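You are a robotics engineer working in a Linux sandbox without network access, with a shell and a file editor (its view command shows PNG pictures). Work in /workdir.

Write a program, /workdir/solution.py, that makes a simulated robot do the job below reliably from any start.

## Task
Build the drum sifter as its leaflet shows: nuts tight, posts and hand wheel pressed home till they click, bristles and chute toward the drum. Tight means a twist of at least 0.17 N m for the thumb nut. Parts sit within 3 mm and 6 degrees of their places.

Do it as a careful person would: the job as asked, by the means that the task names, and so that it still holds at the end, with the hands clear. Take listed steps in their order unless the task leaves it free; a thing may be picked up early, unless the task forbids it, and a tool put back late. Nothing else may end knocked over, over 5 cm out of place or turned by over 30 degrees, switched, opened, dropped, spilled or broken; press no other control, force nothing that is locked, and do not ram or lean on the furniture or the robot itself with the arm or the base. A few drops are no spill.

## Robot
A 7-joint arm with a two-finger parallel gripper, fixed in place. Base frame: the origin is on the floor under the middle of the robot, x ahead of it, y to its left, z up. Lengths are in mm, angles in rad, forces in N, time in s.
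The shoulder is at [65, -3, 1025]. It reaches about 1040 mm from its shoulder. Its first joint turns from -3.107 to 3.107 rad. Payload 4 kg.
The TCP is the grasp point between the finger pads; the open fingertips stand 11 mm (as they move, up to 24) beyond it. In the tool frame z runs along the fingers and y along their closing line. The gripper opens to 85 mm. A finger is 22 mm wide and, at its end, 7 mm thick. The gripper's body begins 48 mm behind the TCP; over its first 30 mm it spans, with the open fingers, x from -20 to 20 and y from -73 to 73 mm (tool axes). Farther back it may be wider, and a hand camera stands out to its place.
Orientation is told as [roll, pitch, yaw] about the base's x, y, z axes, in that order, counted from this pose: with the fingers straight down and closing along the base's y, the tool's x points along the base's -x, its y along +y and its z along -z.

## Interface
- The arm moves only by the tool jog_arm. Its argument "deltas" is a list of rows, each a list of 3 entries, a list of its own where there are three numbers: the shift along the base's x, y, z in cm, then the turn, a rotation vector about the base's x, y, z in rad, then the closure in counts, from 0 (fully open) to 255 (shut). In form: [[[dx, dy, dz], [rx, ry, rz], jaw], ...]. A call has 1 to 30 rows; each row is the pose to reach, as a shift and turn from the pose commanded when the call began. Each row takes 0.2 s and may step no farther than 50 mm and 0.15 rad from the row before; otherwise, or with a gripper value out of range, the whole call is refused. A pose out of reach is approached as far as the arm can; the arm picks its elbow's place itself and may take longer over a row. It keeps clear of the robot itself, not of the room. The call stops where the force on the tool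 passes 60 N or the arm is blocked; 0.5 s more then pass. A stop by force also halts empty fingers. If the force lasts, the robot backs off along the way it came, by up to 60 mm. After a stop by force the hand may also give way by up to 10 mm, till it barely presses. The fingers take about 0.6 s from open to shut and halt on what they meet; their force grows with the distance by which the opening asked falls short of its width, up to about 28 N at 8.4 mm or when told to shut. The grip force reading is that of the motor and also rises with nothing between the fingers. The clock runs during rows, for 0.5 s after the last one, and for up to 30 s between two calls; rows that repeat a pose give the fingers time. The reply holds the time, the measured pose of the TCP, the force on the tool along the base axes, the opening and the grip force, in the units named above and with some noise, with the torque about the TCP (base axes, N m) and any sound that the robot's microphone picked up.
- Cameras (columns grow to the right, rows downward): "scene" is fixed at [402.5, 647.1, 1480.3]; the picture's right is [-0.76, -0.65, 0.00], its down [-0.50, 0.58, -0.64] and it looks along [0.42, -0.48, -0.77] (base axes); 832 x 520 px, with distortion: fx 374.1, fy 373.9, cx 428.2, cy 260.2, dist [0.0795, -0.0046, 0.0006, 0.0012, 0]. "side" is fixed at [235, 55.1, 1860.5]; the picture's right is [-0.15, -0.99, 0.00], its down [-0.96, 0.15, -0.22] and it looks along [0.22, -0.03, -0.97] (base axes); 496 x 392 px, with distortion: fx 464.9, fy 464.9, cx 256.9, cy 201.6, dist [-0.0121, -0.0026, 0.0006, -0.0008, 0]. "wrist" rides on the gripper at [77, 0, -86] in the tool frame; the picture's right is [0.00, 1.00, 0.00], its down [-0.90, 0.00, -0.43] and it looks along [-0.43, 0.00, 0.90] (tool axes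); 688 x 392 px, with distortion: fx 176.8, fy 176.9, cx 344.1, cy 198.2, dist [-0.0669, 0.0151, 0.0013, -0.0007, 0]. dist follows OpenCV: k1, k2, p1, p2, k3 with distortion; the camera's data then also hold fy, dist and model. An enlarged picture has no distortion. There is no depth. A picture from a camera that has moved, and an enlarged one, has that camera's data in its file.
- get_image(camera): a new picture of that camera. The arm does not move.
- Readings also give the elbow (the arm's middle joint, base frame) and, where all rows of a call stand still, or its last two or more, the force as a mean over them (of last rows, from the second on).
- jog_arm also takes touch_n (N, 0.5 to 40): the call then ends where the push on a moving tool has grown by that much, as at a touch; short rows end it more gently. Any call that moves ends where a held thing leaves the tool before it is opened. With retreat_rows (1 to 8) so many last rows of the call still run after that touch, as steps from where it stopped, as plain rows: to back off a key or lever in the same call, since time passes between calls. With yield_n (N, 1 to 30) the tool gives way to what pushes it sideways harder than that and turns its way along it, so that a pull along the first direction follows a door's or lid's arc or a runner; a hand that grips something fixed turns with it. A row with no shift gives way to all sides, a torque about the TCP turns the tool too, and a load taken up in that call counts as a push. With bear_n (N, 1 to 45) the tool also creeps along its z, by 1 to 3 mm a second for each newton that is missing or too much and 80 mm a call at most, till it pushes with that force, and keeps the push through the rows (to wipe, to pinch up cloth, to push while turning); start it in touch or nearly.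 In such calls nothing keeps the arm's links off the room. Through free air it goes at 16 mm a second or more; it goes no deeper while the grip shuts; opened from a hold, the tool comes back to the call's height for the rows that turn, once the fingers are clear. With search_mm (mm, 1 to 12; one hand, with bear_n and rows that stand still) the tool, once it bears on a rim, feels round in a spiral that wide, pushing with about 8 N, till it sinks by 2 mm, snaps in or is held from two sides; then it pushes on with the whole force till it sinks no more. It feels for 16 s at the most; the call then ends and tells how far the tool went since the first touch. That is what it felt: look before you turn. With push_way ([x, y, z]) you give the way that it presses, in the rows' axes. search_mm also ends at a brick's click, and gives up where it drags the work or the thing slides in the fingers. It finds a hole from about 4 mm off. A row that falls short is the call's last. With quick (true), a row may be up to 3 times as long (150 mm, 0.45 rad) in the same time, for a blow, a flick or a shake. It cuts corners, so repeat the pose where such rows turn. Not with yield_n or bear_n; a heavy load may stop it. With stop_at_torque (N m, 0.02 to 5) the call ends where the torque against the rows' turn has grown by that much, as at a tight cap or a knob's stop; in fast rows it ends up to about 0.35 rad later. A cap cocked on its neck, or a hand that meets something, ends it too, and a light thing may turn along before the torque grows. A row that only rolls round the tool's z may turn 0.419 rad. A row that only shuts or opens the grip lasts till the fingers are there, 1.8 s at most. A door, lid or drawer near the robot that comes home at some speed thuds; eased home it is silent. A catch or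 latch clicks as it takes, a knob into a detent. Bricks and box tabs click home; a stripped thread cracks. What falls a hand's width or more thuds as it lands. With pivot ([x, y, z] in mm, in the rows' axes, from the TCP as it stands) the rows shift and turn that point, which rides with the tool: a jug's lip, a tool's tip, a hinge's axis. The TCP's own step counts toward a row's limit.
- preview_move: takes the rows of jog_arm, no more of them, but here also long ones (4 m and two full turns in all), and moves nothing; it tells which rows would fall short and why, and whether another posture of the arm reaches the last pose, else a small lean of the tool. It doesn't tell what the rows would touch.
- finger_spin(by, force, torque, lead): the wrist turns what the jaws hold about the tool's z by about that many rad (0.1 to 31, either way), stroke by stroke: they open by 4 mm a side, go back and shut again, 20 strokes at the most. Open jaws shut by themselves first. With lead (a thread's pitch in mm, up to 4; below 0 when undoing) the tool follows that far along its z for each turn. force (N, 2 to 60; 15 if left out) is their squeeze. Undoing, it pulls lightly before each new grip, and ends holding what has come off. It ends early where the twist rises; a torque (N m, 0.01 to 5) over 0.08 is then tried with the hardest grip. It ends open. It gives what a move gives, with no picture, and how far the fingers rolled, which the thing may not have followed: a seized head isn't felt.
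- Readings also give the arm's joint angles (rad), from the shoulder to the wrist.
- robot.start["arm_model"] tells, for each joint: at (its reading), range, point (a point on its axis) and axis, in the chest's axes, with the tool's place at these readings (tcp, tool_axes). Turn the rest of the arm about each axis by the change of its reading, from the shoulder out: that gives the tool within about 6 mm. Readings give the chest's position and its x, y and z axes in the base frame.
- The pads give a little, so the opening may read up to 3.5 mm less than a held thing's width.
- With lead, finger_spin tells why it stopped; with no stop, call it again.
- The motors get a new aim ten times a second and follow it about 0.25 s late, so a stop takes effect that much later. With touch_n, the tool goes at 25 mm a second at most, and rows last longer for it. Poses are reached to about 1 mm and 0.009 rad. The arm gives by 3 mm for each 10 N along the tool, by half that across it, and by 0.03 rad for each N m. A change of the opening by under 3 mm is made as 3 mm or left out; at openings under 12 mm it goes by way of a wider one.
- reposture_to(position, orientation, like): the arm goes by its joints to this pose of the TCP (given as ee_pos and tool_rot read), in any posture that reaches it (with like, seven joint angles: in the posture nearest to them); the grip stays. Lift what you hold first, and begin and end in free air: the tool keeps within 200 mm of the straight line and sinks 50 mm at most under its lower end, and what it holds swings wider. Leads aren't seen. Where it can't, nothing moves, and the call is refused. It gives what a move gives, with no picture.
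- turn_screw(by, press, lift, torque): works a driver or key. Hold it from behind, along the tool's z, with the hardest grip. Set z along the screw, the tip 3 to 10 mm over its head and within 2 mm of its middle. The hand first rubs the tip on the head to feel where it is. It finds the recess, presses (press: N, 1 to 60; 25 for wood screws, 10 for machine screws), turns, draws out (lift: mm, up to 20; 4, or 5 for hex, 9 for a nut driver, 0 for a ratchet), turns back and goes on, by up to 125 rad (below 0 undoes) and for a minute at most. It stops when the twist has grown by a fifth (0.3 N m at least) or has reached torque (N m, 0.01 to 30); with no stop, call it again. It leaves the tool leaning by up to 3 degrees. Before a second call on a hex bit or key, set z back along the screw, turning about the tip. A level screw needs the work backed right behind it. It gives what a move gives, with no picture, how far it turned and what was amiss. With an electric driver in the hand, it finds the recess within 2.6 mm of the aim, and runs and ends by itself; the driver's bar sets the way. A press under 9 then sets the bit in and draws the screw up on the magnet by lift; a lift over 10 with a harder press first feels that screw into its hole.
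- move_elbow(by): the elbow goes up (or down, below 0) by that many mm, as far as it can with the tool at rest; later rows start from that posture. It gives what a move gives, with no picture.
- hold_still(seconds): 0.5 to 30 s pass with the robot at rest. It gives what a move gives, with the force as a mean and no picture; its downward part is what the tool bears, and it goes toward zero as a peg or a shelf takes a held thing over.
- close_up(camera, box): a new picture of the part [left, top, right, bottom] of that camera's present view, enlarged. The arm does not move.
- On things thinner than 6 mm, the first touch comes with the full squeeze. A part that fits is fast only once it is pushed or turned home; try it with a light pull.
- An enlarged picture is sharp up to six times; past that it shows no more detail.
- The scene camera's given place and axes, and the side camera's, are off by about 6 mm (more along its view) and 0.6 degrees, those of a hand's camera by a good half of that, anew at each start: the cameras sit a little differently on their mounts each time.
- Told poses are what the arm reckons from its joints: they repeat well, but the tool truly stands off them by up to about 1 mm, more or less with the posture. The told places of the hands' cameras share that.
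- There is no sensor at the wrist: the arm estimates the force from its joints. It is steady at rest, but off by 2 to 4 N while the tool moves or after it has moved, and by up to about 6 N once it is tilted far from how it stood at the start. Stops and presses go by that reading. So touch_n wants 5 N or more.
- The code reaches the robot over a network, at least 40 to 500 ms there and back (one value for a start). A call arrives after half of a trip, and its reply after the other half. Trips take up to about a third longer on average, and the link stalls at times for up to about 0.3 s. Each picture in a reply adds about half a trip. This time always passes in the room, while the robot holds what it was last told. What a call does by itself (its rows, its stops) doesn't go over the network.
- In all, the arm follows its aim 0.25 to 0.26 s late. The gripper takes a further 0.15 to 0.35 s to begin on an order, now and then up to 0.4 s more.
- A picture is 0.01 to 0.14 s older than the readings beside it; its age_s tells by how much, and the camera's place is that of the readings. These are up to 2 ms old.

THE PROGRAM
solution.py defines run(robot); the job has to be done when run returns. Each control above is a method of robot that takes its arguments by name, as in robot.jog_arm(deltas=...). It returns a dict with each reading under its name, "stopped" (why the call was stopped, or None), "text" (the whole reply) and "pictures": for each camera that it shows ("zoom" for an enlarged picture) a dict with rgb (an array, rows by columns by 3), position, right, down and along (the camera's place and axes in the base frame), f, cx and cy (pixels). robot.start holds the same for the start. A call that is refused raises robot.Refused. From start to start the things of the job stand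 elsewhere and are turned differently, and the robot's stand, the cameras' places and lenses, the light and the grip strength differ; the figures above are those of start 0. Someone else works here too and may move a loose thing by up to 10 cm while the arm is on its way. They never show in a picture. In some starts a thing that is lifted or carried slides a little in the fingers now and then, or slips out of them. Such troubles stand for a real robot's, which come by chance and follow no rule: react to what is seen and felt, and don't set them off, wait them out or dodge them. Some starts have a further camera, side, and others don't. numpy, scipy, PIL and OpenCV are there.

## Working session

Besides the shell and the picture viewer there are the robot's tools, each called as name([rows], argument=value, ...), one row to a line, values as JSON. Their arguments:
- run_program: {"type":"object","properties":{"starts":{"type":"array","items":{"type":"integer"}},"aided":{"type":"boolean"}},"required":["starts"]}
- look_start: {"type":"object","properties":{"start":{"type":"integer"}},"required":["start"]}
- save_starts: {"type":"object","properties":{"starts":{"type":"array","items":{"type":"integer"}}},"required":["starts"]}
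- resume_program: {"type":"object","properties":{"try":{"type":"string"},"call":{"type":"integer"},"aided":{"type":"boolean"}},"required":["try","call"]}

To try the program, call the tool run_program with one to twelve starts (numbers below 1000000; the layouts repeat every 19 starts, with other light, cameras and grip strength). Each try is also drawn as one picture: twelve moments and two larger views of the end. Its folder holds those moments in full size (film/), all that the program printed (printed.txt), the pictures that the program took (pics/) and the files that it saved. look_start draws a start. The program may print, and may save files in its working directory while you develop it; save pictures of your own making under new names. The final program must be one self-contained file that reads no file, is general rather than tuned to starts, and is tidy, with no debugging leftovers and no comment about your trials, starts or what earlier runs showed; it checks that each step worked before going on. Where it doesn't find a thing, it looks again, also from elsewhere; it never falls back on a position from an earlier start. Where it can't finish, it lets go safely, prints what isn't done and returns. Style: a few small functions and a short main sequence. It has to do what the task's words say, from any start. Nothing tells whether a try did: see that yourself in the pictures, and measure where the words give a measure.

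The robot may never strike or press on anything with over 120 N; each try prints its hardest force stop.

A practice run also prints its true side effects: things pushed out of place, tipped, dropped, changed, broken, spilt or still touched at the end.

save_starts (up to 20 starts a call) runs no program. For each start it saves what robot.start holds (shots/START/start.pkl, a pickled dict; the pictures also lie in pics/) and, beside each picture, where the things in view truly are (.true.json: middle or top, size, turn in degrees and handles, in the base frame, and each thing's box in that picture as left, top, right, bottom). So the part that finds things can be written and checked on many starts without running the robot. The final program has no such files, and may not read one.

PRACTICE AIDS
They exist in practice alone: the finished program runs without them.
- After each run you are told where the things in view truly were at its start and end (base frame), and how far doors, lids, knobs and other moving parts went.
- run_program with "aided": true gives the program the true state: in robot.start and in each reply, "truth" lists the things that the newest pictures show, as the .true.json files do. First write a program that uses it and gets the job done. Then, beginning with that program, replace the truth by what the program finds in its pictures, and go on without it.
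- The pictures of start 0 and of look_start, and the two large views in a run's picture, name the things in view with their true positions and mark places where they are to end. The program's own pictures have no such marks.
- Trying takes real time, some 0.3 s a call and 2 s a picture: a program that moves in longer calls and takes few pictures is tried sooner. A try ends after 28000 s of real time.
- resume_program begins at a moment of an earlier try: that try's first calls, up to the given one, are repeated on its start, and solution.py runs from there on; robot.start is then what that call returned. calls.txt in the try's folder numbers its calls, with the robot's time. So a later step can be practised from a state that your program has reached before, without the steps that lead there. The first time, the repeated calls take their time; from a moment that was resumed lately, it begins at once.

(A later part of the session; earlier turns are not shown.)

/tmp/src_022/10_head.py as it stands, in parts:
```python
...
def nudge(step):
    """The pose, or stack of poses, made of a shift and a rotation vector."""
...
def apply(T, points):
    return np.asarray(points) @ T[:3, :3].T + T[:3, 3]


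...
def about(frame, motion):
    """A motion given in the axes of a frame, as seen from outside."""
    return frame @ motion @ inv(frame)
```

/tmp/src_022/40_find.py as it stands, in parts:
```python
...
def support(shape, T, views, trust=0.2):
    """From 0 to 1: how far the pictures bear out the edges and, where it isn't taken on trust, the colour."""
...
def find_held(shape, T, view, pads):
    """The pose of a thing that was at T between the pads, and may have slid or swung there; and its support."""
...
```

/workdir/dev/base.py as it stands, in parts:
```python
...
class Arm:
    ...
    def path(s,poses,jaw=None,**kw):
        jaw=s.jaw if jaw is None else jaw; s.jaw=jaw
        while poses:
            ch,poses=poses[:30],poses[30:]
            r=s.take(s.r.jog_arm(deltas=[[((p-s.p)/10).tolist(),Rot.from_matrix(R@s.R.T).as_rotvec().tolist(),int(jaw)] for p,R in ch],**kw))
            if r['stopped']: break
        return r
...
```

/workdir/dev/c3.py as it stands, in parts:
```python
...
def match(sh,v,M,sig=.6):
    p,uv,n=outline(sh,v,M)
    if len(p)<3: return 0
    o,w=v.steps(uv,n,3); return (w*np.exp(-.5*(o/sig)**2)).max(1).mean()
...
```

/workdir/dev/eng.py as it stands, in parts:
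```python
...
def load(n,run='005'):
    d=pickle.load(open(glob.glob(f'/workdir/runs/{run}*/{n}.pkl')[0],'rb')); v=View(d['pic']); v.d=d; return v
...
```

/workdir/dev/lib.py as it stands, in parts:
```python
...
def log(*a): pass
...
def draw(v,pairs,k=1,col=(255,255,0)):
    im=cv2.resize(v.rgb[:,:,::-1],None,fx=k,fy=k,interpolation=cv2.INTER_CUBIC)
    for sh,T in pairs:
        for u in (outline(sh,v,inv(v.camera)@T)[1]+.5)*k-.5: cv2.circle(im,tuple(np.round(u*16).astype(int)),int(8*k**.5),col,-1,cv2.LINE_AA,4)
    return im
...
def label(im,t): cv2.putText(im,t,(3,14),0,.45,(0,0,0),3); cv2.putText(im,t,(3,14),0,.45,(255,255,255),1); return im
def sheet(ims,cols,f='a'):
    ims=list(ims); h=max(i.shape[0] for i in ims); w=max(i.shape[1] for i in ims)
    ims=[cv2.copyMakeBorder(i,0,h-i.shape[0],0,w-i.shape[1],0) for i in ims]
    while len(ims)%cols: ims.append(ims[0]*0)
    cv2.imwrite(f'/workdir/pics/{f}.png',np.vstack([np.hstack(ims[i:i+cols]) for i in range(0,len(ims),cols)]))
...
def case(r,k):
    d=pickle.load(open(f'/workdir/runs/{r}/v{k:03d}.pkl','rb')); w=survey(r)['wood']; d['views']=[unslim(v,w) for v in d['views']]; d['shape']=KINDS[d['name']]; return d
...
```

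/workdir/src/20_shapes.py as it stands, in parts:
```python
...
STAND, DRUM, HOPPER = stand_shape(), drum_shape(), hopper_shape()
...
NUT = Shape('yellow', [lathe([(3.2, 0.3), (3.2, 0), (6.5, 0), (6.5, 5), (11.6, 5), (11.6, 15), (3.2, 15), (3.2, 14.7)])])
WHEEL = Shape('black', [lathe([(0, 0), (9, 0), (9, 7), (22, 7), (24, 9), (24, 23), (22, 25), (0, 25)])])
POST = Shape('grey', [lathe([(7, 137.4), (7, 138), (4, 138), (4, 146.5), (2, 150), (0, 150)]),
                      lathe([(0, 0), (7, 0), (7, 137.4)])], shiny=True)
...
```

```bash
cd /workdir && cat dev/ed.py sm.sh lg.sh; ls dev runs; grep -n "PART brush" runs/022_start21/log.txt; awk '/PART brush/{f=1} f' runs/022_start21/log.txt | grep -v "travel\|straighten" | cut -c1-220 | head -60
```

```text
H,S,V,F,A,B,P,J=['/workdir/src/'+f for f in '10_head.py 20_shapes.py 30_view.py 40_find.py 50_arm.py 60_bench.py 70_plan.py 80_job.py'.split()]
def sub(f,a,b):
    s=open(f).read(); assert a in s,(f,a); open(f,'w').write(s.replace(a,b))
#!/bin/bash
# sm.sh RUN... : one line per part
for r in "$@"; do echo "== $r $(grep -h ' real ' /workdir/runs/$r/log.txt | tail -1) | $(tr '\n' ' ' < /workdir/runs/$r/printed.txt | cut -c1-300)"; python3 - $r <<'P'
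import sys,re
out=[];cur=''
for l in open(f'/workdir/runs/{sys.argv[1]}/log.txt'):
    w=l.split(); t=w[0]
    if 'PART' in l: out.append(cur); cur='%s %s:'%(t,l.split('PART ')[1].split(' <')[0].replace(' pan',''))
    elif w[1]=='short': cur+=' s%.0f'%float(w[2])
    elif w[1]=='offset':
        a,s,g=map(float,w[-3:]); cur+=' [%.1f %.1f %.2f]'%(a,s,g) if a<15 else ' @'
    elif w[1]=='LOST': cur+=' LOST'
    elif w[1]=='plan' and float(w[2])>25: cur+=' p%.0f'%float(w[2])
    elif w[1]=='goal' and float(w[2])>25: cur+=' g%.0f'%float(w[2])
    elif w[1]=='hold' and w[2] not in '01': cur+=' H'
    elif w[1]=='truth': cur+=' T'+re.sub(r"[\[\]\(\)',]|\.0",'',l.split('truth ')[1].strip())
    elif w[1]=='found':
        m=re.search(r'found (\D+?) (\S+) \[([^\]]*)\]',l); sc=max(map(float,m[3].split(',')))
        if m[2]=='hover' and sc<.33: cur+=' hov%.2f'%sc
        elif m[2]=='track' and sc<.3: cur+=' trk'
        elif m[2]=='260': cur+=' wide%.2f'%sc
        elif m[2]=='None' and sc<.3: cur+=' %s%.2f'%(m[1],sc)
        elif m[2][0].isdigit() and sc<.37: cur+=' low%.2f'%sc
    elif w[1]=='.':
        if 'heard' in l: cur+=' '+re.search(r'heard: (\w+)',l)[1]
        if 'feel' in w[2]: cur+=' feel'
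        if 'rolled' in l: cur+=' r%.0f'%float(re.search(r'rolled: (\S+)',l)[1])+('!' if 'twist' in l else '?' if 'stopped' in l else '')
        if 'park/advance' in w[2]: cur+=' PARK'
        if 'limit' in l or 'blocked' in l: cur+=' FORCE@'+t
        if 'out of reach' in l and 'straighten' not in w[2] and 'sweep' not in w[2]: cur+=' oor@'+t
        if w[2].endswith('pick') and 'TOUCH' in l: cur+=' picktouch@'+t
print(' | '.join(out+[cur]))
P
done
#!/bin/bash
# lg.sh run from to [grep -v pattern]
awk -v a=$2 -v b=$3 '$1>=a && $1<=b' /workdir/runs/$1/log.txt | grep -v "${4:-circle/travel\| real \|pick/grip\|pick/travel\|base track\| change \|release\|<module>\|fit_in/align}" | sed 's/\.0\b//g; s/0\.000/0/g; s/, /,/g' | cut -c1-${5:-190}
dev:
bad.py
base.py
c1.py
c2.py
c3.py
c4.py
c5.py
c6.py
c7.py
cal.pkl
cal0.npy
colors.pkl
colors.py
cr.py
debug.py
ed.py
eng.py
exp.py
g1.py
h1.py
h2.py
kin.py
lib.py
m1.py
m2.py
m3.py
mh.py
mont.py
ortho.py
par.sh
pics.py
pl.py
plall.sh
q.py
q2.py
q3.py
q4.py
q5.py
q6.py
rel.py
run.py
sh.py
su.py
sv.py
t1.py
t10.py
t2.py
t3.py
t4.py
t5.py
t6.py
t7.py
t8.py
t9.py

runs:
002_start0
003_start0
004_start0
005_start0
006_start4
007_start16
008_start0
009_start0
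010_start0
011_start0
012_start0
012_start19
013_start0
013_start1
013_start2
013_start3
013_start4
013_start5
013_start6
013_start7
013_start8
013_start9
014_start10
014_start11
014_start12
014_start13
014_start14
014_start15
014_start16
014_start17
014_start18
015_start3
015_start5
016_start12
016_start3
016_start5
017_start12
017_start13
017_start14
017_start15
017_start17
017_start3
017_start7
018_start1
018_start13
018_start14
018_start7
019_start1
019_start13
019_start14
019_start4
019_start6
020_start21
020_start24
020_start26
020_start27
020_start28
020_start38
021_start29
021_start30
021_start34
021_start35
021_start36
021_start37
022_start20
022_start21
022_start23
022_start27
022_start30
022_start37
672: 1634 ==== PART brush <0.0 68.0 156.0 | 0.000 0.000 0.000>
 1634 ==== PART brush <0.0 68.0 156.0 | 0.000 0.000 0.000>
 1634 real 1666 cpu 165 MB 577
 1639 found brush 118 [0.63, 0.67] <619.9 147.3 746.9 | 0.169 -0.041 2.835> moved [0.2, -0.6, -1.0] pics [136, 137]
 1639 offset brush 381 -149 2.66
 1639 plan 12.8 skew 0 w 44 gc 4 lean [7.0, 0.0] q [[0.1, 1.1, 0.5, 1.1], [-0.0, 1.3, -1.4, 1.1]]
 1642   . pick/grip [627.2, 112.2, 842.7] F [0.3, -1.9, 1.3] w 56.8 q [-0.1, -0.4, 1.4, 0.2] 
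 1644 found brush hover [0.73] <619.5 147.0 748.1 | 0.169 -0.042 2.833> moved [-0.3, -0.3, 1.2] pics [138]
 1647   . handle/pick [629.3, 156.5, 802.1] F [0.4, -0.9, 0.1] w 56.8 q [0.1, -0.2, 1.2, -0.4] 
 1649   . handle/pick [626.3, 158.0, 779.2] F [1.6, -2.4, -0.6] w 56.8 q [0.1, -0.2, 1.1, -0.4] 
 1650   . pick/grip [627.9, 158.3, 782.4] F [1.0, -1.3, 2.0] w 17.9 q [0.1, -0.2, 1.1, -0.4] 
 1651   . release/grip [626.8, 158.2, 779.1] F [1.7, -2.8, -0.4] w 56 q [0.1, -0.2, 1.1, -0.4] 
 1653   . pick/release [630.2, 156.6, 829.4] F [0.7, -1.8, -1.0] w 56 q [0.1, -0.2, 1.2, -0.4] 
 1658 found brush 118 [0.63, 0.08] <627.1 164.1 766.3 | -3.107 0.466 -0.000> moved [6.5, 17.5, 0.1] pics [139, 140]
 1658 offset brush 371 -147 2.65
 1658 plan 14.1 skew 0 w 44 gc 2 lean [0.0, 0.0] q [[0.0, 0.9, 0.6, 1.2], [-0.0, 1.3, -1.4, 1.1]]
 1660   . pick/grip [609.1, 203.1, 843.7] F [1.1, -3.0, 1.6] w 56 q [0.2, 0.3, 1.6, -0.2] 
 1662 found brush hover [0.72] <626.7 164.1 748.5 | -0.000 -0.000 2.844> moved [-0.5, -0.0, 0.2] pics [141]
 1666   . handle/pick [630.9, 176.8, 801.0] F [0.6, -3.8, 0.4] w 56 q [0.1, -0.1, 1.0, -0.5] 
 1667   . handle/pick [630.5, 175.7, 776.4] F [-0.9, -1.4, 2.0] w 56 q [0.1, -0.1, 1.0, -0.5] 
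 1669   . pick/grip [631.6, 177.5, 781.5] F [-0.3, -0.4, -1.0] w 17.9 q [0.1, -0.1, 1.0, -0.5] stopped in row 1: the held thing left the tool
 1670   . release/grip [631.6, 177.5, 781.4] F [-0.2, -0.3, -1.2] w 56 q [0.1, -0.1, 1.0, -0.5] 
 1672   . pick/release [631.9, 177.3, 830.9] F [0.0, -0.9, -0.6] w 56 q [0.1, -0.1, 1.1, -0.5] 
 1677 found brush 118 [0.64, 0.08] <631.2 175.4 766.2 | 3.108 -0.457 -0.000> moved [4.5, 11.4, -0.4] pics [142, 143]
 1677 offset brush 364 -148 2.65
 1677 plan 14.2 skew 0 w 44 gc 2 lean [0.0, 0.0] q [[0.0, 1.0, 0.6, 1.2], [-0.0, 1.3, -1.4, 1.1]]
 1679   . pick/grip [599.7, 211.2, 844.5] F [0.4, -2.1, -1.9] w 56 q [0.1, 0.4, 1.3, -0.1] 
 1682 found brush hover [0.72] <630.9 175.3 766.4 | 3.108 -0.458 -0.000> moved [-0.3, -0.1, 0.3] pics [144]
 1685   . handle/pick [635.1, 188.7, 800.6] F [0.2, -3.0, 1.7] w 56 q [0.1, -0.1, 1.0, -0.5] 
 1686   . handle/pick [634.6, 187.5, 776.9] F [-0.2, -0.5, 1.2] w 56 q [0.1, -0.1, 1.0, -0.5] 
 1688   . pick/grip [636.2, 187.3, 781.3] F [0.1, -0.7, 4.2] w 17.9 q [0.1, -0.1, 1.0, -0.5] 
 1690   . release/grip [636.0, 187.2, 781.3] F [0.6, -0.1, -2.4] w 56 q [0.1, -0.1, 1.0, -0.5] 
 1691   . pick/release [634.0, 186.9, 826.9] F [-0.2, -2.7, -0.8] w 56 q [0.1, -0.1, 1.1, -0.5] 
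 1695 found brush 118 [0.68, 0.12] <636.0 185.4 747.5 | -0.004 0.041 2.839> moved [5.2, 10.3, -1.2] pics [145, 146]
 1695 offset brush 359 -149 2.66
 1695 plan 14.1 skew 0 w 44 gc 2 lean [1.6, 0.0] q [[-0.0, 1.0, 0.7, 1.2], [-0.0, 1.3, -1.4, 1.1]]
 1698   . pick/grip [526.2, 196.6, 848.3] F [0.8, -0.9, 1.4] w 56 q [0.2, 0.4, 1.0, -0.5] 
 1700 found brush hover [0.71] <635.5 185.6 748.7 | -0.004 0.041 2.838> moved [-0.5, 0.2, 1.2] pics [147]
 1704   . handle/pick [638.6, 199.7, 799.7] F [0.3, -1.6, 1.8] w 56 q [0.1, -0.1, 1.1, -0.6] 
 1705   . handle/pick [639.2, 200.0, 795.3] F [-1.1, -1.9, 1.9] w 56 q [0.1, -0.1, 1.0, -0.6] stopped in row 4 TOUCH
 1706   . release/grip [639.1, 199.6, 795.4] F [-0.8, -1.9, 1.9] w 56 q [0.1, -0.1, 1.0, -0.6] 
 1707   . pick/release [639.2, 200.9, 844.0] F [-2.3, -0.7, -0.9] w 56 q [0.1, -0.1, 1.2, -0.6] 
 1712 found brush 118 [0.67, 0.72] <635.8 185.6 748.5 | -0.000 0.000 2.840> moved [0.3, -0.2, 0.1] pics [148, 149]
 1712 offset brush 359 -147 2.66
 1712 plan 14.7 skew 0 w 44 gc 2 lean [0.0, 0.0] q [[-0.0, 1.0, 0.6, 1.2], [-0.0, 1.3, -1.4, 1.1]]
 1715   . pick/grip [597.4, 218.4, 844.2] F [1.6, -0.8, -0.3] w 56 q [0.1, 0.6, 1.0, 0.1] 
 1718 found brush hover [0.71] <635.5 185.7 748.4 | 0.000 0.000 2.840> moved [-0.3, 0.1, -0.1] pics [150]
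 1721   . handle/pick [639.4, 198.0, 801.6] F [-0.2, -1.2, 1.7] w 56 q [0.1, -0.1, 1.0, -0.6] 
 1723   . handle/pick [639.7, 198.9, 794.4] F [-0.7, -1.8, 1.6] w 56 q [0.1, -0.1, 1.0, -0.6] stopped in row 5 TOUCH
 1724   . release/grip [639.0, 198.5, 794.6] F [0.6, -0.8, 1.6] w 56 q [0.1, -0.1, 1.0, -0.6] 
 1725   . pick/release [638.4, 198.5, 842.8] F [-0.2, -2.0, -0.2] w 56 q [0.1, -0.1, 1.1, -0.6] 
 1730 found brush 118 [0.67, 0.72] <635.5 185.8 748.7 | 0.000 0.000 2.840> moved [-0.0, 0.2, 0.2] pics [151, 152]
 1730 offset brush 359 -147 2.66
 1730 plan 14 skew 0 w 44 gc 2 lean [0.0, 0.0] q [[0.0, 1.0, 0.6, 1.2], [-0.0, 1.3, -1.4, 1.1]]
 1732   . pick/grip [597.2, 219.4, 844.1] F [1.1, -2.0, 1.4] w 56 q [0.1, 0.6, 1.0, 0.1] 
 1736 found brush hover [0.71] <636.0 185.8 766.7 | 3.106 -0.472 -0.000> moved [0.5, -0.0, -0.0] pics [153]
 1739   . handle/pick [639.5, 197.6, 801.3] F [-0.1, 1.2, 2.5] w 56 q [0.1, -0.1, 1.0, -0.6] 
 1741   . handle/pick [640.7, 198.5, 794.4] F [-0.4, -2.1, 1.2] w 56 q [0.1, -0.1, 1.0, -0.6] stopped in row 5 TOUCH
 1742   . release/grip [640.6, 199.0, 794.6] F [1.5, -2.9, 2.1] w 56.4 q [0.1, -0.1, 1.0, -0.6] 
 1743   . pick/release [639.6, 198.6, 843.5] F [-0.9, -2.5, -1.6] w 56 q [0.1, -0.1, 1.1, -0.6] 
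 1748 found brush 118 [0.67, 0.72] <635.8 185.7 766.5 | 3.106 -0.473 -0.000> moved [-0.2, -0.1, -0.2] pics [154, 155]
```

```bash
cd /workdir && ./sm.sh 022_start23 | cut -c1-2500; grep -n "PART post" runs/022_start23/log.txt; awk '/PART post/{f++} f>=1' runs/022_start23/log.txt | grep -v "circle\|straighten\| real " | sed 's/\.0\b//g; s/0\.000/0/g; s/, /,/g' | cut -c1-170 | tail -n +1 | awk 'NR<=110'
```

```text
== 022_start23  1952 real 2090 cpu 176 MB 509 | Not done: the post and all after it. robot s 1952 real 2090 
 | 94 long: @ s1 [0.2 0.1 0.01] | 169 short: @ s2 [0.2 0.9 0.03] | 218 stand: @ s124 feel s-1 [0.6 0.0 0.00] | 276 stand: @ s110 feel s-0 [0.5 0.2 0.00] | 328 drum: @ s3 feel s2 [0.9 0.6 0.01] | 378 keeper: @ s11 feel s1 [1.4 0.8 0.00] | 425 keeper: @ p64 PARK s3 @ s10 feel s0 [1.2 0.5 0.00] | 507 nut: @ s6 r16 r16 r6! | 724 nut: @ s6 r15 r16 r7! | 944 nut: @ p58 PARK s3 @ LOST @ s6 r14 r16 r8! | 1231 nut: @ p3040 p50 PARK s4 @ s12 feel s6 r16 r16 r6! | 1479 wheel: @ s18 snap feel s-1 | 1522 post: @ s2 snap | 1565 post: @ s2 snap | 1605 post: @ s30 feel s29 feel s29 s28 feel s28 feel s13 s27 feel s27 feel s26 H PARK s4 @ LOST thud low0.23 wide0.25 post0.14 low0.15 post0.20 low0.15
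578: 1522 ==== PART post <-120.0 60.0 18.0 | 0.000 0.000 0.000>
612: 1565 ==== PART post <-120.0 -60.0 18.0 | 0.000 0.000 0.000>
644: 1605 ==== PART post <-60.0 68.0 18.0 | 0.000 0.000 0.000>
 1522 ==== PART post <-120 60 18 | 0 0 0>
 1529 found post 115 [0.63,0.66] <659.1 -198.1 749.3 | 0 0 1.048> moved [0.1,0.1,0.7] pics [114,115]
 1529 offset post 462 -8.46 1.49e-08
 1529 plan 2 skew 0 w 14 gc 0 lean [0,0] q [[0,1.2,1.5,1],[0,1.3,0.7,1]]
 1531   . pick/grip [602.3,-150.1,943] F [-0.2,2.1,0.8] w 25.9 q [0.1,0.6,1.6,0.2] 
 1536   . pick/travel [658.8,-198.1,948.7] F [0.1,0.4,0.6] w 25.9 q [0.2,-0.2,1.5,-1.4] 
 1536 found post hover [0.67] <659.2 -197.7 749.3 | 0 0 1.310> moved [0,0.4,-0] pics [116]
 1539   . handle/pick [659.1,-197.2,888.1] F [0.8,1.1,2] w 25.9 q [0.2,-0.2,1.3,-1.4] 
 1541   . handle/pick [660,-198.2,864.2] F [1,1.7,1.3] w 25.9 q [0.2,-0.2,1.2,-1.4] 
 1542   . pick/grip [659.8,-198.2,864.3] F [0.9,1.8,1.5] w 14.1 q [0.2,-0.2,1.2,-1.4] 
 1543   . handle [659.2,-198.2,900] F [0.6,2,-0.3] w 14.1 q [0.2,-0.2,1.3,-1.4] 
 1543 goal 2
 1549   . align/travel [636.5,263.5,914.7] F [-1,0.1,0.6] w 14.1 q [-0.2,0.1,1.4,-0.2] 
 1549 found base track [0.48] <574.5 144.9 740.3 | -0 -0.001 -1.574> moved [-1.1,1,0.6] pics [117]
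 1549 hold 0 0.69/0.59 <0.7 -0.1 -0.2 | -0.001 0.001 -0> pic 118
 1549 change <-1.6 -1.2 -0.3 | 0.001 -0.001 -0.001>
 1550   . fit_in/align [634.8,264.9,901.7] F [0.5,1,0] w 14.1 q [-0.2,0.2,1.3,-0.2] 
 1550 found base track [0.52] <574.7 144.8 740.1 | -0 -0 -1.573> moved [0.2,-0.1,0.4] pics [119]
 1550 hold 0 0.67/0.57 <0.8 -0.1 -0 | 0.001 -0.003 -0> pic 120
 1550 change <-0.7 0.2 0.2 | -0.001 0.003 -0>
 1552   . fit_in/align [634.5,264,901] F [2,1.8,0.2] w 14.1 q [-0.2,0.2,1.3,-0.2] 
 1555   . lay/advance [633.6,263.9,874.6] F [-0.8,-0.2,2.4] w 14.1 q [-0.2,0.2,1.3,-0.3] stopped in row 16 TOUCH
 1555 short 1.7
 1556   . fit_in/click [633.6,263.9,874.6] F [-1.3,-0.4,5.3] w 14.1 q [-0.2,0.2,1.3,-0.3] 
 1558   . fit_in/click [633.6,264.2,874.5] F [-1.7,-1.4,9.4] w 14.1 q [-0.2,0.2,1.3,-0.3] 
 1559   . fit_in/click [634.4,264.2,874.3] F [-2.1,-1.7,11.6] w 14.1 q [-0.2,0.2,1.3,-0.3] 
 1560   . fit_in/click [634.4,264,874.2] F [-2.3,-1.4,15.2] w 14.1 q [-0.2,0.2,1.2,-0.3] 
 1561   . fit_in/click [635.2,264.3,874.2] F [-2.4,-1.5,17.3] w 14.1 q [-0.2,0.2,1.2,-0.3] 
 1562   . fit_in/click [634.1,263.9,873.2] F [-6.2,-3.4,20.5] w 14.1 q [-0.2,0.2,1.2,-0.3] heard: snap
 1564   . release/grip [634.4,264.5,873.1] F [-1.3,0.3,0.9] w 20.8 q [-0.2,0.2,1.2,-0.3] 
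 1565   . handle/release [633.3,264.5,909.4] F [-0.4,2,2.3] w 20.8 q [-0.2,0.1,1.3,-0.2] 
 1565 ==== PART post <-120 -60 18 | 0 0 0>
 1571 found post 115 [0.5,0.58] <658.4 -98.3 749.7 | 0 0 1.712> moved [0.3,-0.2,0.9] pics [121,122]
 1571 offset post 391 -8.06 2.98e-08
 1571 plan 2 skew 0 w 14 gc 0 lean [0,0] q [[0,1.2,1.3,1.1],[0,1,0.8,1.5]]
 1574   . pick/grip [601.6,-49.7,942.9] F [0.2,1.6,3.1] w 25.6 q [0.1,0.5,1.7,0] 
 1578   . pick/travel [658.6,-98.4,949.8] F [-0.6,1.3,-0.2] w 25.6 q [0.2,-0.1,1.4,-1.2] 
 1578 found post hover [0.67] <658.3 -98 749.9 | 0 0 1.712> moved [-0.1,0.3,0.2] pics [123]
 1581   . handle/pick [658.2,-98,888.9] F [0.6,2.6,3.7] w 25.6 q [0.2,-0.1,1.2,-1.2] 
 1583   . handle/pick [658.4,-97.9,864.7] F [1.7,2.3,3.8] w 25.6 q [0.2,-0.1,1.2,-1.2] 
 1584   . pick/grip [658.1,-98.1,864.6] F [1.2,2.4,3.5] w 14.1 q [0.2,-0.1,1.2,-1.2] 
 1586   . handle [658.9,-98,900] F [0.1,1.7,-0.5] w 14.1 q [0.2,-0.1,1.3,-1.2] 
 1586 goal 2
 1590   . align/travel [513.7,264.8,914.2] F [-0.6,1.4,0.6] w 14.1 q [-0.2,0.2,1.1,-0.4] 
 1590 found base track [0.36] <574.7 144.8 740.3 | 0 0 -1.572> moved [0.1,-0,0.6] pics [124]
 1590 hold 0 0.60/0.51 <0.5 -0.4 0 | -0.003 -0.003 0> pic 125
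 1590 change <-0.6 0.6 -0.7 | 0.003 0.003 -0.001>
 1592   . fit_in/align [515.3,264.2,901.7] F [-0.1,0.6,1.2] w 14.1 q [-0.2,0.2,1.1,-0.4] 
 1592 found base track [0.33] <574.4 144.5 740 | 0 0 -1.576> moved [-0.4,-0.3,0.3] pics [126]
 1592 hold 0 0.67/0.56 <0.4 0.1 -0 | -0.001 -0.002 0> pic 127
 1592 change <-0.3 -0.1 0.3 | 0.001 0.002 0.004>
 1593   . fit_in/align [514.5,264,901.1] F [-0.5,1.1,-0.3] w 14.1 q [-0.2,0.2,1.1,-0.4] 
 1597   . lay/advance [514.1,264.2,874.8] F [-0.1,1.1,2.2] w 14.1 q [-0.2,0.2,1,-0.4] stopped in row 17 TOUCH
 1597 short 1.97
 1598   . fit_in/click [514.3,264.3,874.8] F [-0.6,0.8,5.7] w 14.1 q [-0.2,0.2,1,-0.4] 
 1599   . fit_in/click [514.8,264.8,874.7] F [-1.3,0.2,10.7] w 14.1 q [-0.2,0.2,1,-0.4] 
 1600   . fit_in/click [515.2,264.7,874.6] F [-1.3,0.4,13.6] w 14.1 q [-0.2,0.2,1,-0.4] 
 1602   . fit_in/click [514.6,264.4,873.5] F [-3,-0.6,16] w 14.1 q [-0.2,0.2,1,-0.4] heard: snap
 1604   . release/grip [514.2,264.2,873.5] F [0.6,3,0.8] w 20.5 q [-0.2,0.2,1,-0.4] 
 1605   . handle/release [514.1,264.6,914.8] F [0.1,1.8,0.9] w 20.8 q [-0.2,0.2,1.1,-0.4] 
 1605 ==== PART post <-60 68 18 | 0 0 0>
 1611 found post 115 [0.43,0.47] <657.9 -48.7 749 | 0 0 -2.526> moved [-0,-0.5,-0.7] pics [128,129]
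 1611 offset post 253 -8.79 0
 1611 plan 2 skew 0 w 14 gc 0 lean [0,0] q [[0,1.1,-0.7,1.2],[0,1.2,0.3,1.1]]
 1614   . pick/grip [587.5,-25.4,945.2] F [-0.5,2.1,-0.1] w 25.6 q [-0,0.7,1.4,0.1] 
 1616   . pick/travel [657.9,-48.9,947.8] F [0.8,2.2,1.1] w 25.6 q [-0.3,0.2,1.4,0.6] 
 1616 found post hover [0.69] <657.7 -49.3 748.9 | 0 0 -2.526> moved [-0.2,-0.7,-0.1] pics [130]
 1619   . handle/pick [657.3,-48.8,887.8] F [-0.9,-0.2,2.3] w 25.6 q [-0.3,0.2,1.2,0.6] 
 1620   . handle/pick [657.8,-49.3,863.6] F [-1,-0.4,4.4] w 25.6 q [-0.3,0.2,1.2,0.6] 
 1622   . pick/grip [657.6,-49.3,864.1] F [-0.7,-0.7,3.9] w 13.4 q [-0.3,0.2,1.1,0.6] 
 1623   . handle [657.7,-49.5,899.8] F [-1.6,0.6,-1.3] w 13.4 q [-0.3,0.2,1.2,0.6] 
 1623 goal 2
 1626   . align/travel [642.7,203.4,914.8] F [0.1,1.2,1.4] w 13.4 q [-0.1,0.1,1.3,-0.4] 
 1626 found base track [0.43] <574.9 144.7 740.3 | 0 -0 -1.572> moved [0.5,0.2,0.5] pics [131]
 1626 hold 1 0.46/0.47 <-0.6 0 1.2 | 0.007 0.046 0.001> pic 132
 1626 change <1.6 -0.7 -1.7 | -0.007 -0.045 -0.005>
 1628   . fit_in/align [644.3,205.8,904.6] F [-1.1,1.7,5.6] w 13.4 q [-0.1,0.1,1.4,-0.4] 
 1628 found base track [0.49] <574.4 144.6 740.1 | -0 0 -1.572> moved [-0.5,-0,0.3] pics [133]
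 1628 hold 0 0.53/0.41 <-0.2 0.3 0.1 | -0.001 0.002 0> pic 134
 1628 change <-0.1 -0.2 0.1 | 0.001 -0.003 0.001>
 1629   . fit_in/align [645.3,204.6,904.6] F [0.5,1.9,7.8] w 13.4 q [-0.1,0.1,1.4,-0.4] 
 1630   . lay/advance [645.2,204.5,904.6] F [-0.7,1.3,3.9] w 13.4 q [-0.1,0.1,1.4,-0.4] stopped in row 4 TOUCH
 1630 short 30
 1648   . lay/feel [645.2,203.7,903.8] F [1.2,4.5,6.6] w 13.4 q [-0.1,0.1,1.4,-0.4] went: [0.3,-1.1,-0.6]
 1649   . lay/advance [644.8,204.1,903.9] F [-1.5,2.1,1.6] w 13.4 q [-0.1,0.1,1.4,-0.4] stopped in row 4 TOUCH
 1649 short 29.3
 1666   . lay/feel [644.1,203.6,903.6] F [-1.2,-1.8,9.7] w 13.4 q [-0.1,0.1,1.4,-0.4] went: [-0.1,0.8,-0.7]
 1667   . lay/advance [643.9,204.7,903.4] F [-0.7,-1.1,3.4] w 13.4 q [-0.1,0.1,1.4,-0.4] stopped in row 4 TOUCH
 1667 short 28.8
 1668   . handle/fit_in [643.1,207.2,903.7] F [-0.5,-1.8,4.4] w 13.4 q [-0.1,0.1,1.4,-0.4] 
 1668 goal 2.02
 1671   . align/travel [643.8,204.2,915.4] F [-0.4,1.2,1.7] w 13.4 q [-0.1,0,1.4,-0.6] 
 1671 found base track [0.47] <574.4 144.9 740.1 | -0 -0 -1.573> moved [-0,0.3,0.4] pics [135]
 1671 hold 0 0.42/0.36 <-0.3 -0.5 0.4 | -0.004 -0.015 0> pic 136
 1671 change <0 0.3 -0.8 | 0.004 0.015 0>
 1672   . fit_in/align [644.6,204.3,903.8] F [0,2.1,2.7] w 13.4 q [-0.1,0,1.3,-0.6] 
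 1672 found base track [0.48] <574.4 144.7 740 | -0 0 -1.573> moved [0.1,-0.2,0.2] pics [137]
 1672 hold 0 0.47/0.42 <0.3 0.1 0.3 | -0.002 -0.008 0> pic 138
 1672 change <-0.3 0 -0.1 | 0.002 0.008 0>
 1673   . fit_in/align [643.3,203.7,903.6] F [0.6,2.1,1.6] w 13.4 q [-0.1,0,1.3,-0.6] 
 1675   . lay/advance [643.5,203.8,903.5] F [0.9,2.1,2.7] w 13.4 q [-0.1,0,1.3,-0.6] stopped in row 3 TOUCH
 1675 short 28.3
 1692   . lay/feel [644.5,202.7,902.8] F [2.2,2.2,7.2] w 13.4 q [-0,0,1.3,-0.6] went: [0.9,-1,-0.6]
 1693   . lay/advance [645.4,203,902.7] F [-0.1,1.5,0.5] w 13.4 q [-0,0,1.3,-0.6] stopped in row 4 TOUCH
 1693 short 27.5
 1704   . lay/feel [649.3,199.1,888] F [0.7,1.4,3.7] w 13.4 q [-0.1,0,1.2,-0.6] went: [3.9,-4,-14.7] stopped in row 3: it sank and bears again,or is held from two sides
 1706   . lay/advance [649.3,199.1,888.1] F [-0.3,0.6,3.9] w 13.4 q [-0,0,1.2,-0.6] stopped in row 4 TOUCH
 1706 short 12.9
 1707   . handle/fit_in [643.4,204.3,902.8] F [0.4,0.1,0.4] w 13.4 q [-0,0,1.3,-0.6] 
 1707 goal 2
```

```bash
cd /workdir && cat dev/sh.py dev/lib.py && python3 dev/sh.py 2 022_start23:118 022_start23:132 022_start23:138 022_start23:143
```

```text
import sys,cv2,numpy as np
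cols=int(sys.argv[1]); ims=[]
for k in sys.argv[2:]:
    if ':' in k: r,k=k.split(':')
    ims.append(cv2.imread(f'/workdir/runs/{r}/d{int(k):03d}.jpg'))
w=min(688,1500//cols); ims=[cv2.resize(i,(w,w*392//688),interpolation=cv2.INTER_AREA) for i in ims]
while len(ims)%cols: ims.append(ims[0]*0)
cv2.imwrite('/workdir/pics/a.png',np.vstack([np.hstack(ims[i:i+cols]) for i in range(0,len(ims),cols)]))
import glob,pickle,json,time,sys
for _f in sorted(glob.glob('/workdir/src/*.py')): exec(compile(open(_f).read(),_f,'exec'))
np.set_printoptions(precision=3,suppress=True,linewidth=170)
D=pi/180
def log(*a): pass
log_hold=log_found=log
import os
os.system('rm -f /workdir/pics/a.png')
def survey_of(s,mount=np.eye(4)):
    d=pickle.load(open(f'/workdir/sv/{s}.pkl','rb')); P=[v['pic'] for v in d['views']]; w=wood_of(P); return [View(p,mount,w) for p in P]
def truth_of(s):
    T={}
    for f in glob.glob(f'/workdir/shots/{s%19}/pics/*.true.json'):
        for t in json.load(open(f))['things']: T[(t['name'],tuple(t['centre']))]=t
    return [T[k] for k in sorted(T)]
NAMES={'long catch pan':LONG_PAN,'short catch pan':SHORT_PAN,'drum stand':STAND,'axle keeper':KEEPER,'mesh drum':DRUM,'drum brush':BRUSH,'feed hopper':HOPPER,'thumb nut':NUT,'hand wheel':WHEEL,'metal post':POST}
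def draw(v,pairs,k=1,col=(255,255,0)):
    im=cv2.resize(v.rgb[:,:,::-1],None,fx=k,fy=k,interpolation=cv2.INTER_CUBIC)
    for sh,T in pairs:
        for u in (outline(sh,v,inv(v.camera)@T)[1]+.5)*k-.5: cv2.circle(im,tuple(np.round(u*16).astype(int)),int(8*k**.5),col,-1,cv2.LINE_AA,4)
    return im
def crop(v,sh,T,size=(330,260),kmax=4,pad=30):
    uv=np.clip(v.pixels(apply(inv(v.camera)@T,sh.corners)),0,v.rgb.shape[1::-1]); c=(uv.max(0)+uv.min(0))/2; ext=np.ptp(uv,axis=0)+pad
    k=min(size[0]/ext[0],size[1]/ext[1],kmax); return cv2.getRectSubPix(draw(v,[(sh,T)],k),size,tuple(c*k))
def label(im,t): cv2.putText(im,t,(3,14),0,.45,(0,0,0),3); cv2.putText(im,t,(3,14),0,.45,(255,255,255),1); return im
def sheet(ims,cols,f='a'):
    ims=list(ims); h=max(i.shape[0] for i in ims); w=max(i.shape[1] for i in ims)
    ims=[cv2.copyMakeBorder(i,0,h-i.shape[0],0,w-i.shape[1],0) for i in ims]
    while len(ims)%cols: ims.append(ims[0]*0)
    cv2.imwrite(f'/workdir/pics/{f}.png',np.vstack([np.hstack(ims[i:i+cols]) for i in range(0,len(ims),cols)]))
KINDS={k.name:k.shape for k in KIT}; KINDS['base']=BASE
def unslim(d,wood):
    v=View(dict(rgb=d['rgb'],f=d['f'],cx=d['middle'][0],cy=d['middle'][1],position=d['told'][:3,3],right=d['told'][:3,0],down=d['told'][:3,1],along=d['told'][:3,2]),inv(d['told'])@d['camera'],wood)
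    v.screens=d['screens'].astype(float); v.fingers=d.get('fingers',len(hand(18).walls)); return v
def survey(r): return pickle.load(open(f'/workdir/runs/{r}/survey.pkl','rb'))
def case(r,k):
    d=pickle.load(open(f'/workdir/runs/{r}/v{k:03d}.pkl','rb')); w=survey(r)['wood']; d['views']=[unslim(v,w) for v in d['views']]; d['shape']=KINDS[d['name']]; return d
def F(a): return '<%.1f %.1f %.1f | %.3f %.3f %.3f>' % (*a[:3, 3], *rotvec(a))
```

View /workdir/pics/a.png

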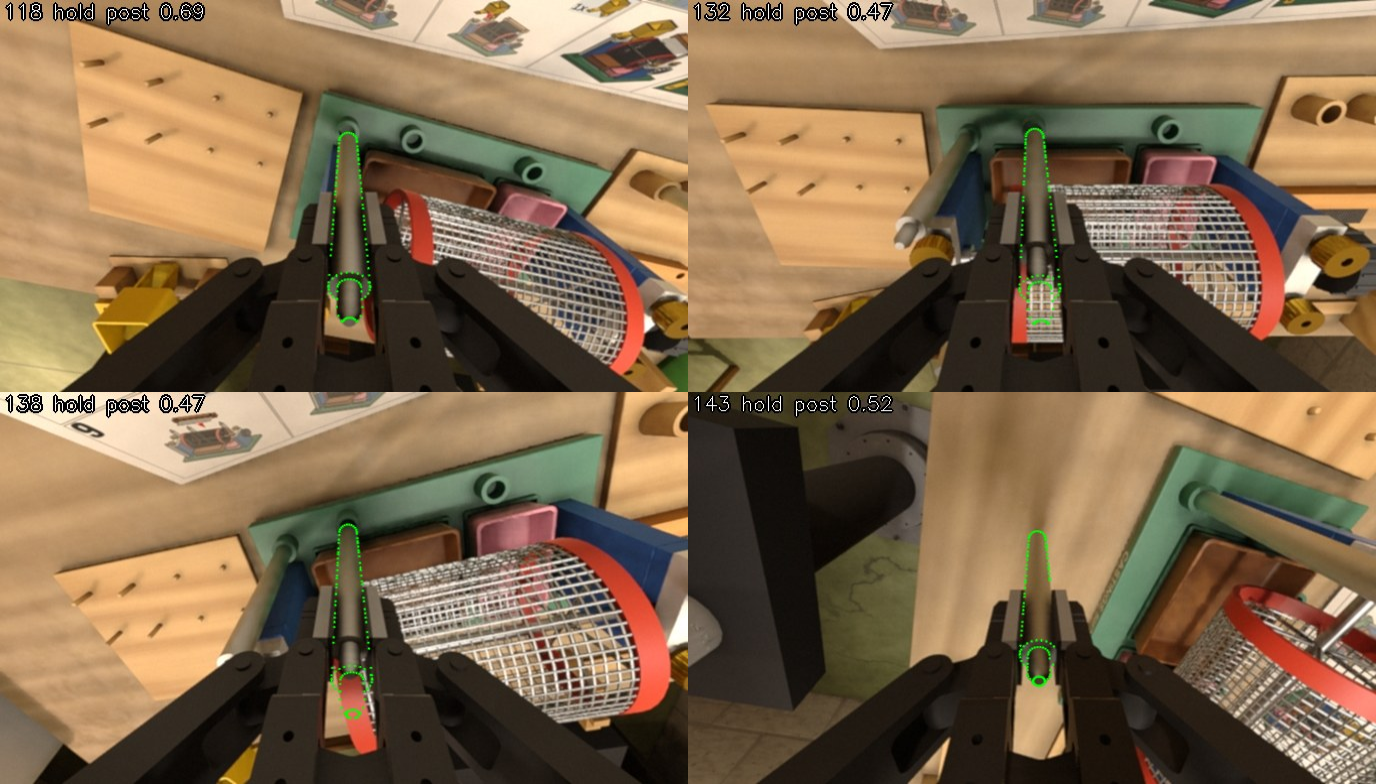

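```bash
cd /workdir && cat dev/par.sh; cat > dev/h3.py <<'E'
import sys; sys.path.insert(0,'/workdir/dev')
from lib import *
import re
# collect hold cases that were steady (candidate 0 chosen, small change)
cases=[]
for r in sorted(os.listdir('/workdir/runs')):
    if r<'020': continue
    for l in open(f'/workdir/runs/{r}/log.txt'):
        m=re.match(r'\s*\d+ hold (\d) (\S+)/(\S+) <(.*)\| (.*)> pic (\d+)',l)
        if m:
            d=pickle.load(open(f'/workdir/runs/{r}/v{int(m[6]):03d}.pkl','rb'))
            cases.append((r,int(m[6]),d['name'],int(m[1]),float(m[2]),float(m[3]),[float(x) for x in (m[4]+m[5]).split()]))
pickle.dump(cases,open('/tmp/holds.pkl','wb'))
import collections
print(collections.Counter(c[2] for c in cases))
for c in cases:
    if norm(c[6][:3])>3.5 or norm(c[6][3:])>0.06: print(*c)
E
python3 dev/h3.py; grep -c LOST runs/0{17,18,19,20,21,22}*/log.txt | grep -v ':0'
```

```text
#!/bin/bash
# par.sh script args... : two processes
export OMP_NUM_THREADS=1; cd /workdir/dev; s=$1; shift; n=$(( ($#+1)/2 ))
python3 $s "${@:1:$n}" > /tmp/a.txt 2>&1 & python3 $s "${@:$((n+1))}" > /tmp/b.txt 2>&1; wait; cat /tmp/a.txt /tmp/b.txt
Counter({'nut': 35, 'post': 35, 'stand': 20, 'keeper': 19, 'long pan': 12, 'short pan': 12, 'wheel': 9, 'drum': 8, 'brush': 4, 'hopper': 4})
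022_start21 100 wheel 1 0.28 0.3 [4.1, 0.9, -3.4, -0.001, -0.019, 0.0]
022_start21 102 wheel 1 0.35 0.42 [-2.0, 1.2, 2.9, 0.003, -0.015, 0.006]
022_start21 130 post 5 0.51 0.51 [-5.5, 0.2, -6.1, 0.001, 0.062, -0.003]
022_start23 23 stand 1 0.36 0.42 [-2.8, -0.6, 6.0, -0.006, -0.043, -0.001]
022_start23 143 post 2 0.23 0.52 [0.3, 1.4, 9.3, -0.002, -0.071, 0.005]
runs/017_start3/log.txt:1
runs/018_start14/log.txt:1
runs/019_start14/log.txt:3
runs/019_start4/log.txt:1
runs/022_start23/log.txt:2
runs/022_start37/log.txt:1
```

```bash
cd /workdir && cat > dev/h4.py <<'E'
import sys; sys.path.insert(0,'/workdir/dev')
from lib import *
import collections
half=int(sys.argv[1]); names=os.environ.get('N','').split(',')
if os.path.exists('/tmp/variant.py'): exec(open('/tmp/variant.py').read())
cases=[c for c in pickle.load(open('/tmp/holds.pkl','rb')) if c[3]<2 and norm(c[6][:3])<3 and (names==[''] or c[2] in names) and not (c[0]=='022_start23' and 131<c[1]<143)]
res=collections.defaultdict(list)
for i,c in enumerate(cases):
    if i%2!=half: continue
    d=case(c[0],c[1]); sh=d['shape']; T=d['found'][c[3]][0]; rng=np.random.default_rng(i); pads=d['pads']
    for rep in range(2):
        s=[rng.uniform(-6,6),0,rng.uniform(-13,-3),0,rng.uniform(-.07,.07),0] if rep else rng.normal(size=6)*[.6,.3,.5,.003,.004,.003]
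        P,sc=find_held(sh,about(pads,nudge(s))@T,d['views'][0],pads)
        ends=np.array([sh.centre+[0,0,k*np.ptp(sh.corners[:,2])/2] for k in(-1,1)]) if sh in(POST,NUT,WHEEL) else np.array([[-136,0,0],[160,0,0]]) if sh is DRUM else sh.corners
        e=norm(apply(P,ends)-apply(T,ends),axis=1).max()
        res[c[2],rep].append((round(float(e),1),c[0][:3]+'_'+c[0][9:],c[1]))
pickle.dump(dict(res),open(f'/tmp/h4_{half}.pkl','wb'))
E
cat > dev/h4.sh <<'E'
#!/bin/bash
cd /workdir; dev/par.sh h4.py 0 1; python3 - <<'P'
import pickle,numpy as np
a,b=[pickle.load(open(f'/tmp/h4_{k}.pkl','rb')) for k in (0,1)]
for k in sorted(set(a)|set(b)):
    r=a.get(k,[])+b.get(k,[]); e=np.array([x[0] for x in r]); print(*k,len(e),'med %.1f'%np.median(e),'>1.5:',(e>1.5).sum(),'>3:',(e>3).sum(),' '.join('%s:%d=%.0f'%(x[1],x[2],x[0]) for x in sorted(r)[::-1][:4] if x[0]>3))
P
E
chmod +x dev/h4.sh; rm -f /tmp/variant.py; time dev/h4.sh
```

```text
brush 0 4 med 0.5 >1.5: 0 >3: 0 
brush 1 4 med 2.1 >1.5: 3 >3: 1 022_37:159=12
drum 0 8 med 0.2 >1.5: 0 >3: 0 
drum 1 8 med 9.4 >1.5: 6 >3: 5 022_21:41=86 022_27:41=21 022_37:60=15 022_21:43=13
hopper 0 4 med 0.1 >1.5: 0 >3: 0 
hopper 1 4 med 0.1 >1.5: 0 >3: 0 
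keeper 0 19 med 0.3 >1.5: 0 >3: 0 
keeper 1 19 med 0.6 >1.5: 5 >3: 4 022_21:65=8 022_21:52=6 022_21:63=6 022_21:50=4
long pan 0 11 med 0.5 >1.5: 0 >3: 0 
long pan 1 11 med 3.7 >1.5: 9 >3: 8 022_30:7=12 022_23:7=4 022_23:5=4 022_20:5=4
nut 0 35 med 0.2 >1.5: 0 >3: 0 
nut 1 35 med 0.5 >1.5: 3 >3: 1 022_23:93=7
post 0 27 med 0.4 >1.5: 0 >3: 0 
post 1 27 med 10.0 >1.5: 27 >3: 26 022_27:118=15 022_27:134=14 022_37:122=13 022_37:127=13
short pan 0 12 med 0.4 >1.5: 2 >3: 0 
short pan 1 12 med 11.2 >1.5: 12 >3: 11 022_20:14=16 022_21:16=16 022_23:16=15 022_21:14=14
stand 0 19 med 0.2 >1.5: 0 >3: 0 
stand 1 19 med 0.3 >1.5: 7 >3: 4 022_37:51=12 022_37:49=12 022_23:34=9 022_23:32=9
wheel 0 7 med 0.2 >1.5: 0 >3: 0 
wheel 1 7 med 1.3 >1.5: 2 >3: 1 022_21:104=13
real	0m34.489s
user	1m6.606s
sys	0m0.987s
```

```bash
cd /workdir && cat > dev/h5.py <<'E'
import sys; sys.path.insert(0,'/workdir/dev')
from lib import *
if os.path.exists('/tmp/variant.py'): exec(open('/tmp/variant.py').read())
H={(c[0],c[1]):c for c in pickle.load(open('/tmp/holds.pkl','rb'))}; ims=[]
def log_hold(shape,T,view,pads,found):
    global FOUND; FOUND=found
for a in sys.argv[1:]:
    r,k=a.split(':'); r=r[:4]+'start'+r[4:]; c=H[r,int(k)]
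    d=case(c[0],c[1]); sh=d['shape']; T=d['found'][c[3]][0]; pads=d['pads']; v=d['views'][0]
    P,sc=find_held(sh,about(pads,nudge([4,0,-10,0,.04,0]))@T,v,pads)
    print(a,c[2],'truth %.2f'%support(sh,T,[v],.6),' '.join('%.2f(%.2f):%.0f'%(s,support(sh,p,[v],.6),norm(apply(p,sh.corners)-apply(T,sh.corners),axis=1).max()) for p,s in FOUND))
    ims.append(label(cv2.resize(draw(v,[(sh,P)]),(500,285),interpolation=cv2.INTER_AREA),a))
sheet(ims,3)
E
python3 dev/h5.py 022_27:118 022_27:134 022_37:122 022_20:14 022_23:16 022_30:7 022_21:41 022_37:60 022_21:65 022_37:51 022_21:104 022_37:159
```

```text
Traceback (most recent call last):
  File "/workdir/dev/h5.py", line 11, in <module>
    print(a,c[2],'truth %.2f'%support(sh,T,[v],.6),' '.join('%.2f(%.2f):%.0f'%(s,support(sh,p,[v],.6),norm(apply(p,sh.corners)-apply(T,sh.corners),axis=1).max()) for p,s in FOUND))
                                                                                                                                                                             ^^^^^
NameError: name 'FOUND' is not defined. Did you mean: 'ROUND'?
```

View /workdir/pics/a.png

```text
The path /workdir/pics/a.png does not exist. Please provide a valid path.
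```

```bash
cd /workdir && sed -i 's/^for a in sys.argv/import lib; lib.log_hold=log_hold\nfor a in sys.argv/' dev/h5.py && python3 dev/h5.py 022_27:118 022_27:134 022_37:122 022_20:14 022_23:16 022_30:7 022_21:41 022_37:60 022_21:65 022_37:51 022_21:104 022_37:159
```

```text
022_27:118 post truth 0.78 0.40(0.40):11 0.37(0.44):9 0.25(0.47):71 0.21(0.41):73 0.50(0.62):5 0.26(0.47):78
022_27:134 post truth 0.56 0.56(0.56):13 0.48(0.56):13 0.13(0.30):75 0.22(0.36):49 0.19(0.41):45 0.15(0.37):101
022_37:122 post truth 0.60 0.43(0.43):13 0.40(0.47):11 0.17(0.39):96 0.43(0.56):33 0.27(0.45):39 0.19(0.41):46
022_20:14 short pan truth 0.57 0.43(0.43):12 0.44(0.52):8 0.16(0.33):33 0.19(0.29):27 0.16(0.30):27 0.22(0.30):27
022_23:16 short pan truth 0.60 0.44(0.44):14 0.46(0.54):15 0.17(0.33):27 0.19(0.29):20
022_30:7 long pan truth 0.52 0.32(0.32):14 0.31(0.37):14 0.29(0.41):21 0.36(0.44):12 0.43(0.52):1
022_21:41 drum truth 0.54 0.31(0.31):11 0.44(0.54):1 0.09(0.25):205 0.07(0.19):199 0.18(0.33):129 0.16(0.21):39
022_37:60 drum truth 0.57 0.33(0.33):11 0.47(0.57):1 0.02(0.14):181 0.12(0.29):177 0.14(0.25):55 0.25(0.37):95
022_21:65 keeper truth 0.61 0.37(0.37):11 0.53(0.63):2 0.17(0.39):52 0.10(0.25):58 0.12(0.28):55 0.12(0.29):52
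022_37:51 stand truth 0.60 0.37(0.37):13 0.36(0.43):10 0.43(0.54):12 0.12(0.24):62 0.11(0.33):86 0.13(0.34):79
022_21:104 wheel truth 0.52 0.30(0.30):12 0.26(0.31):10 0.18(0.25):37 0.08(0.10):29 0.18(0.36):47 0.21(0.25):18
022_37:159 brush truth 0.68 0.50(0.50):13 0.44(0.51):12 0.57(0.69):1 0.47(0.57):13 0.37(0.52):25 0.30(0.48):43
```

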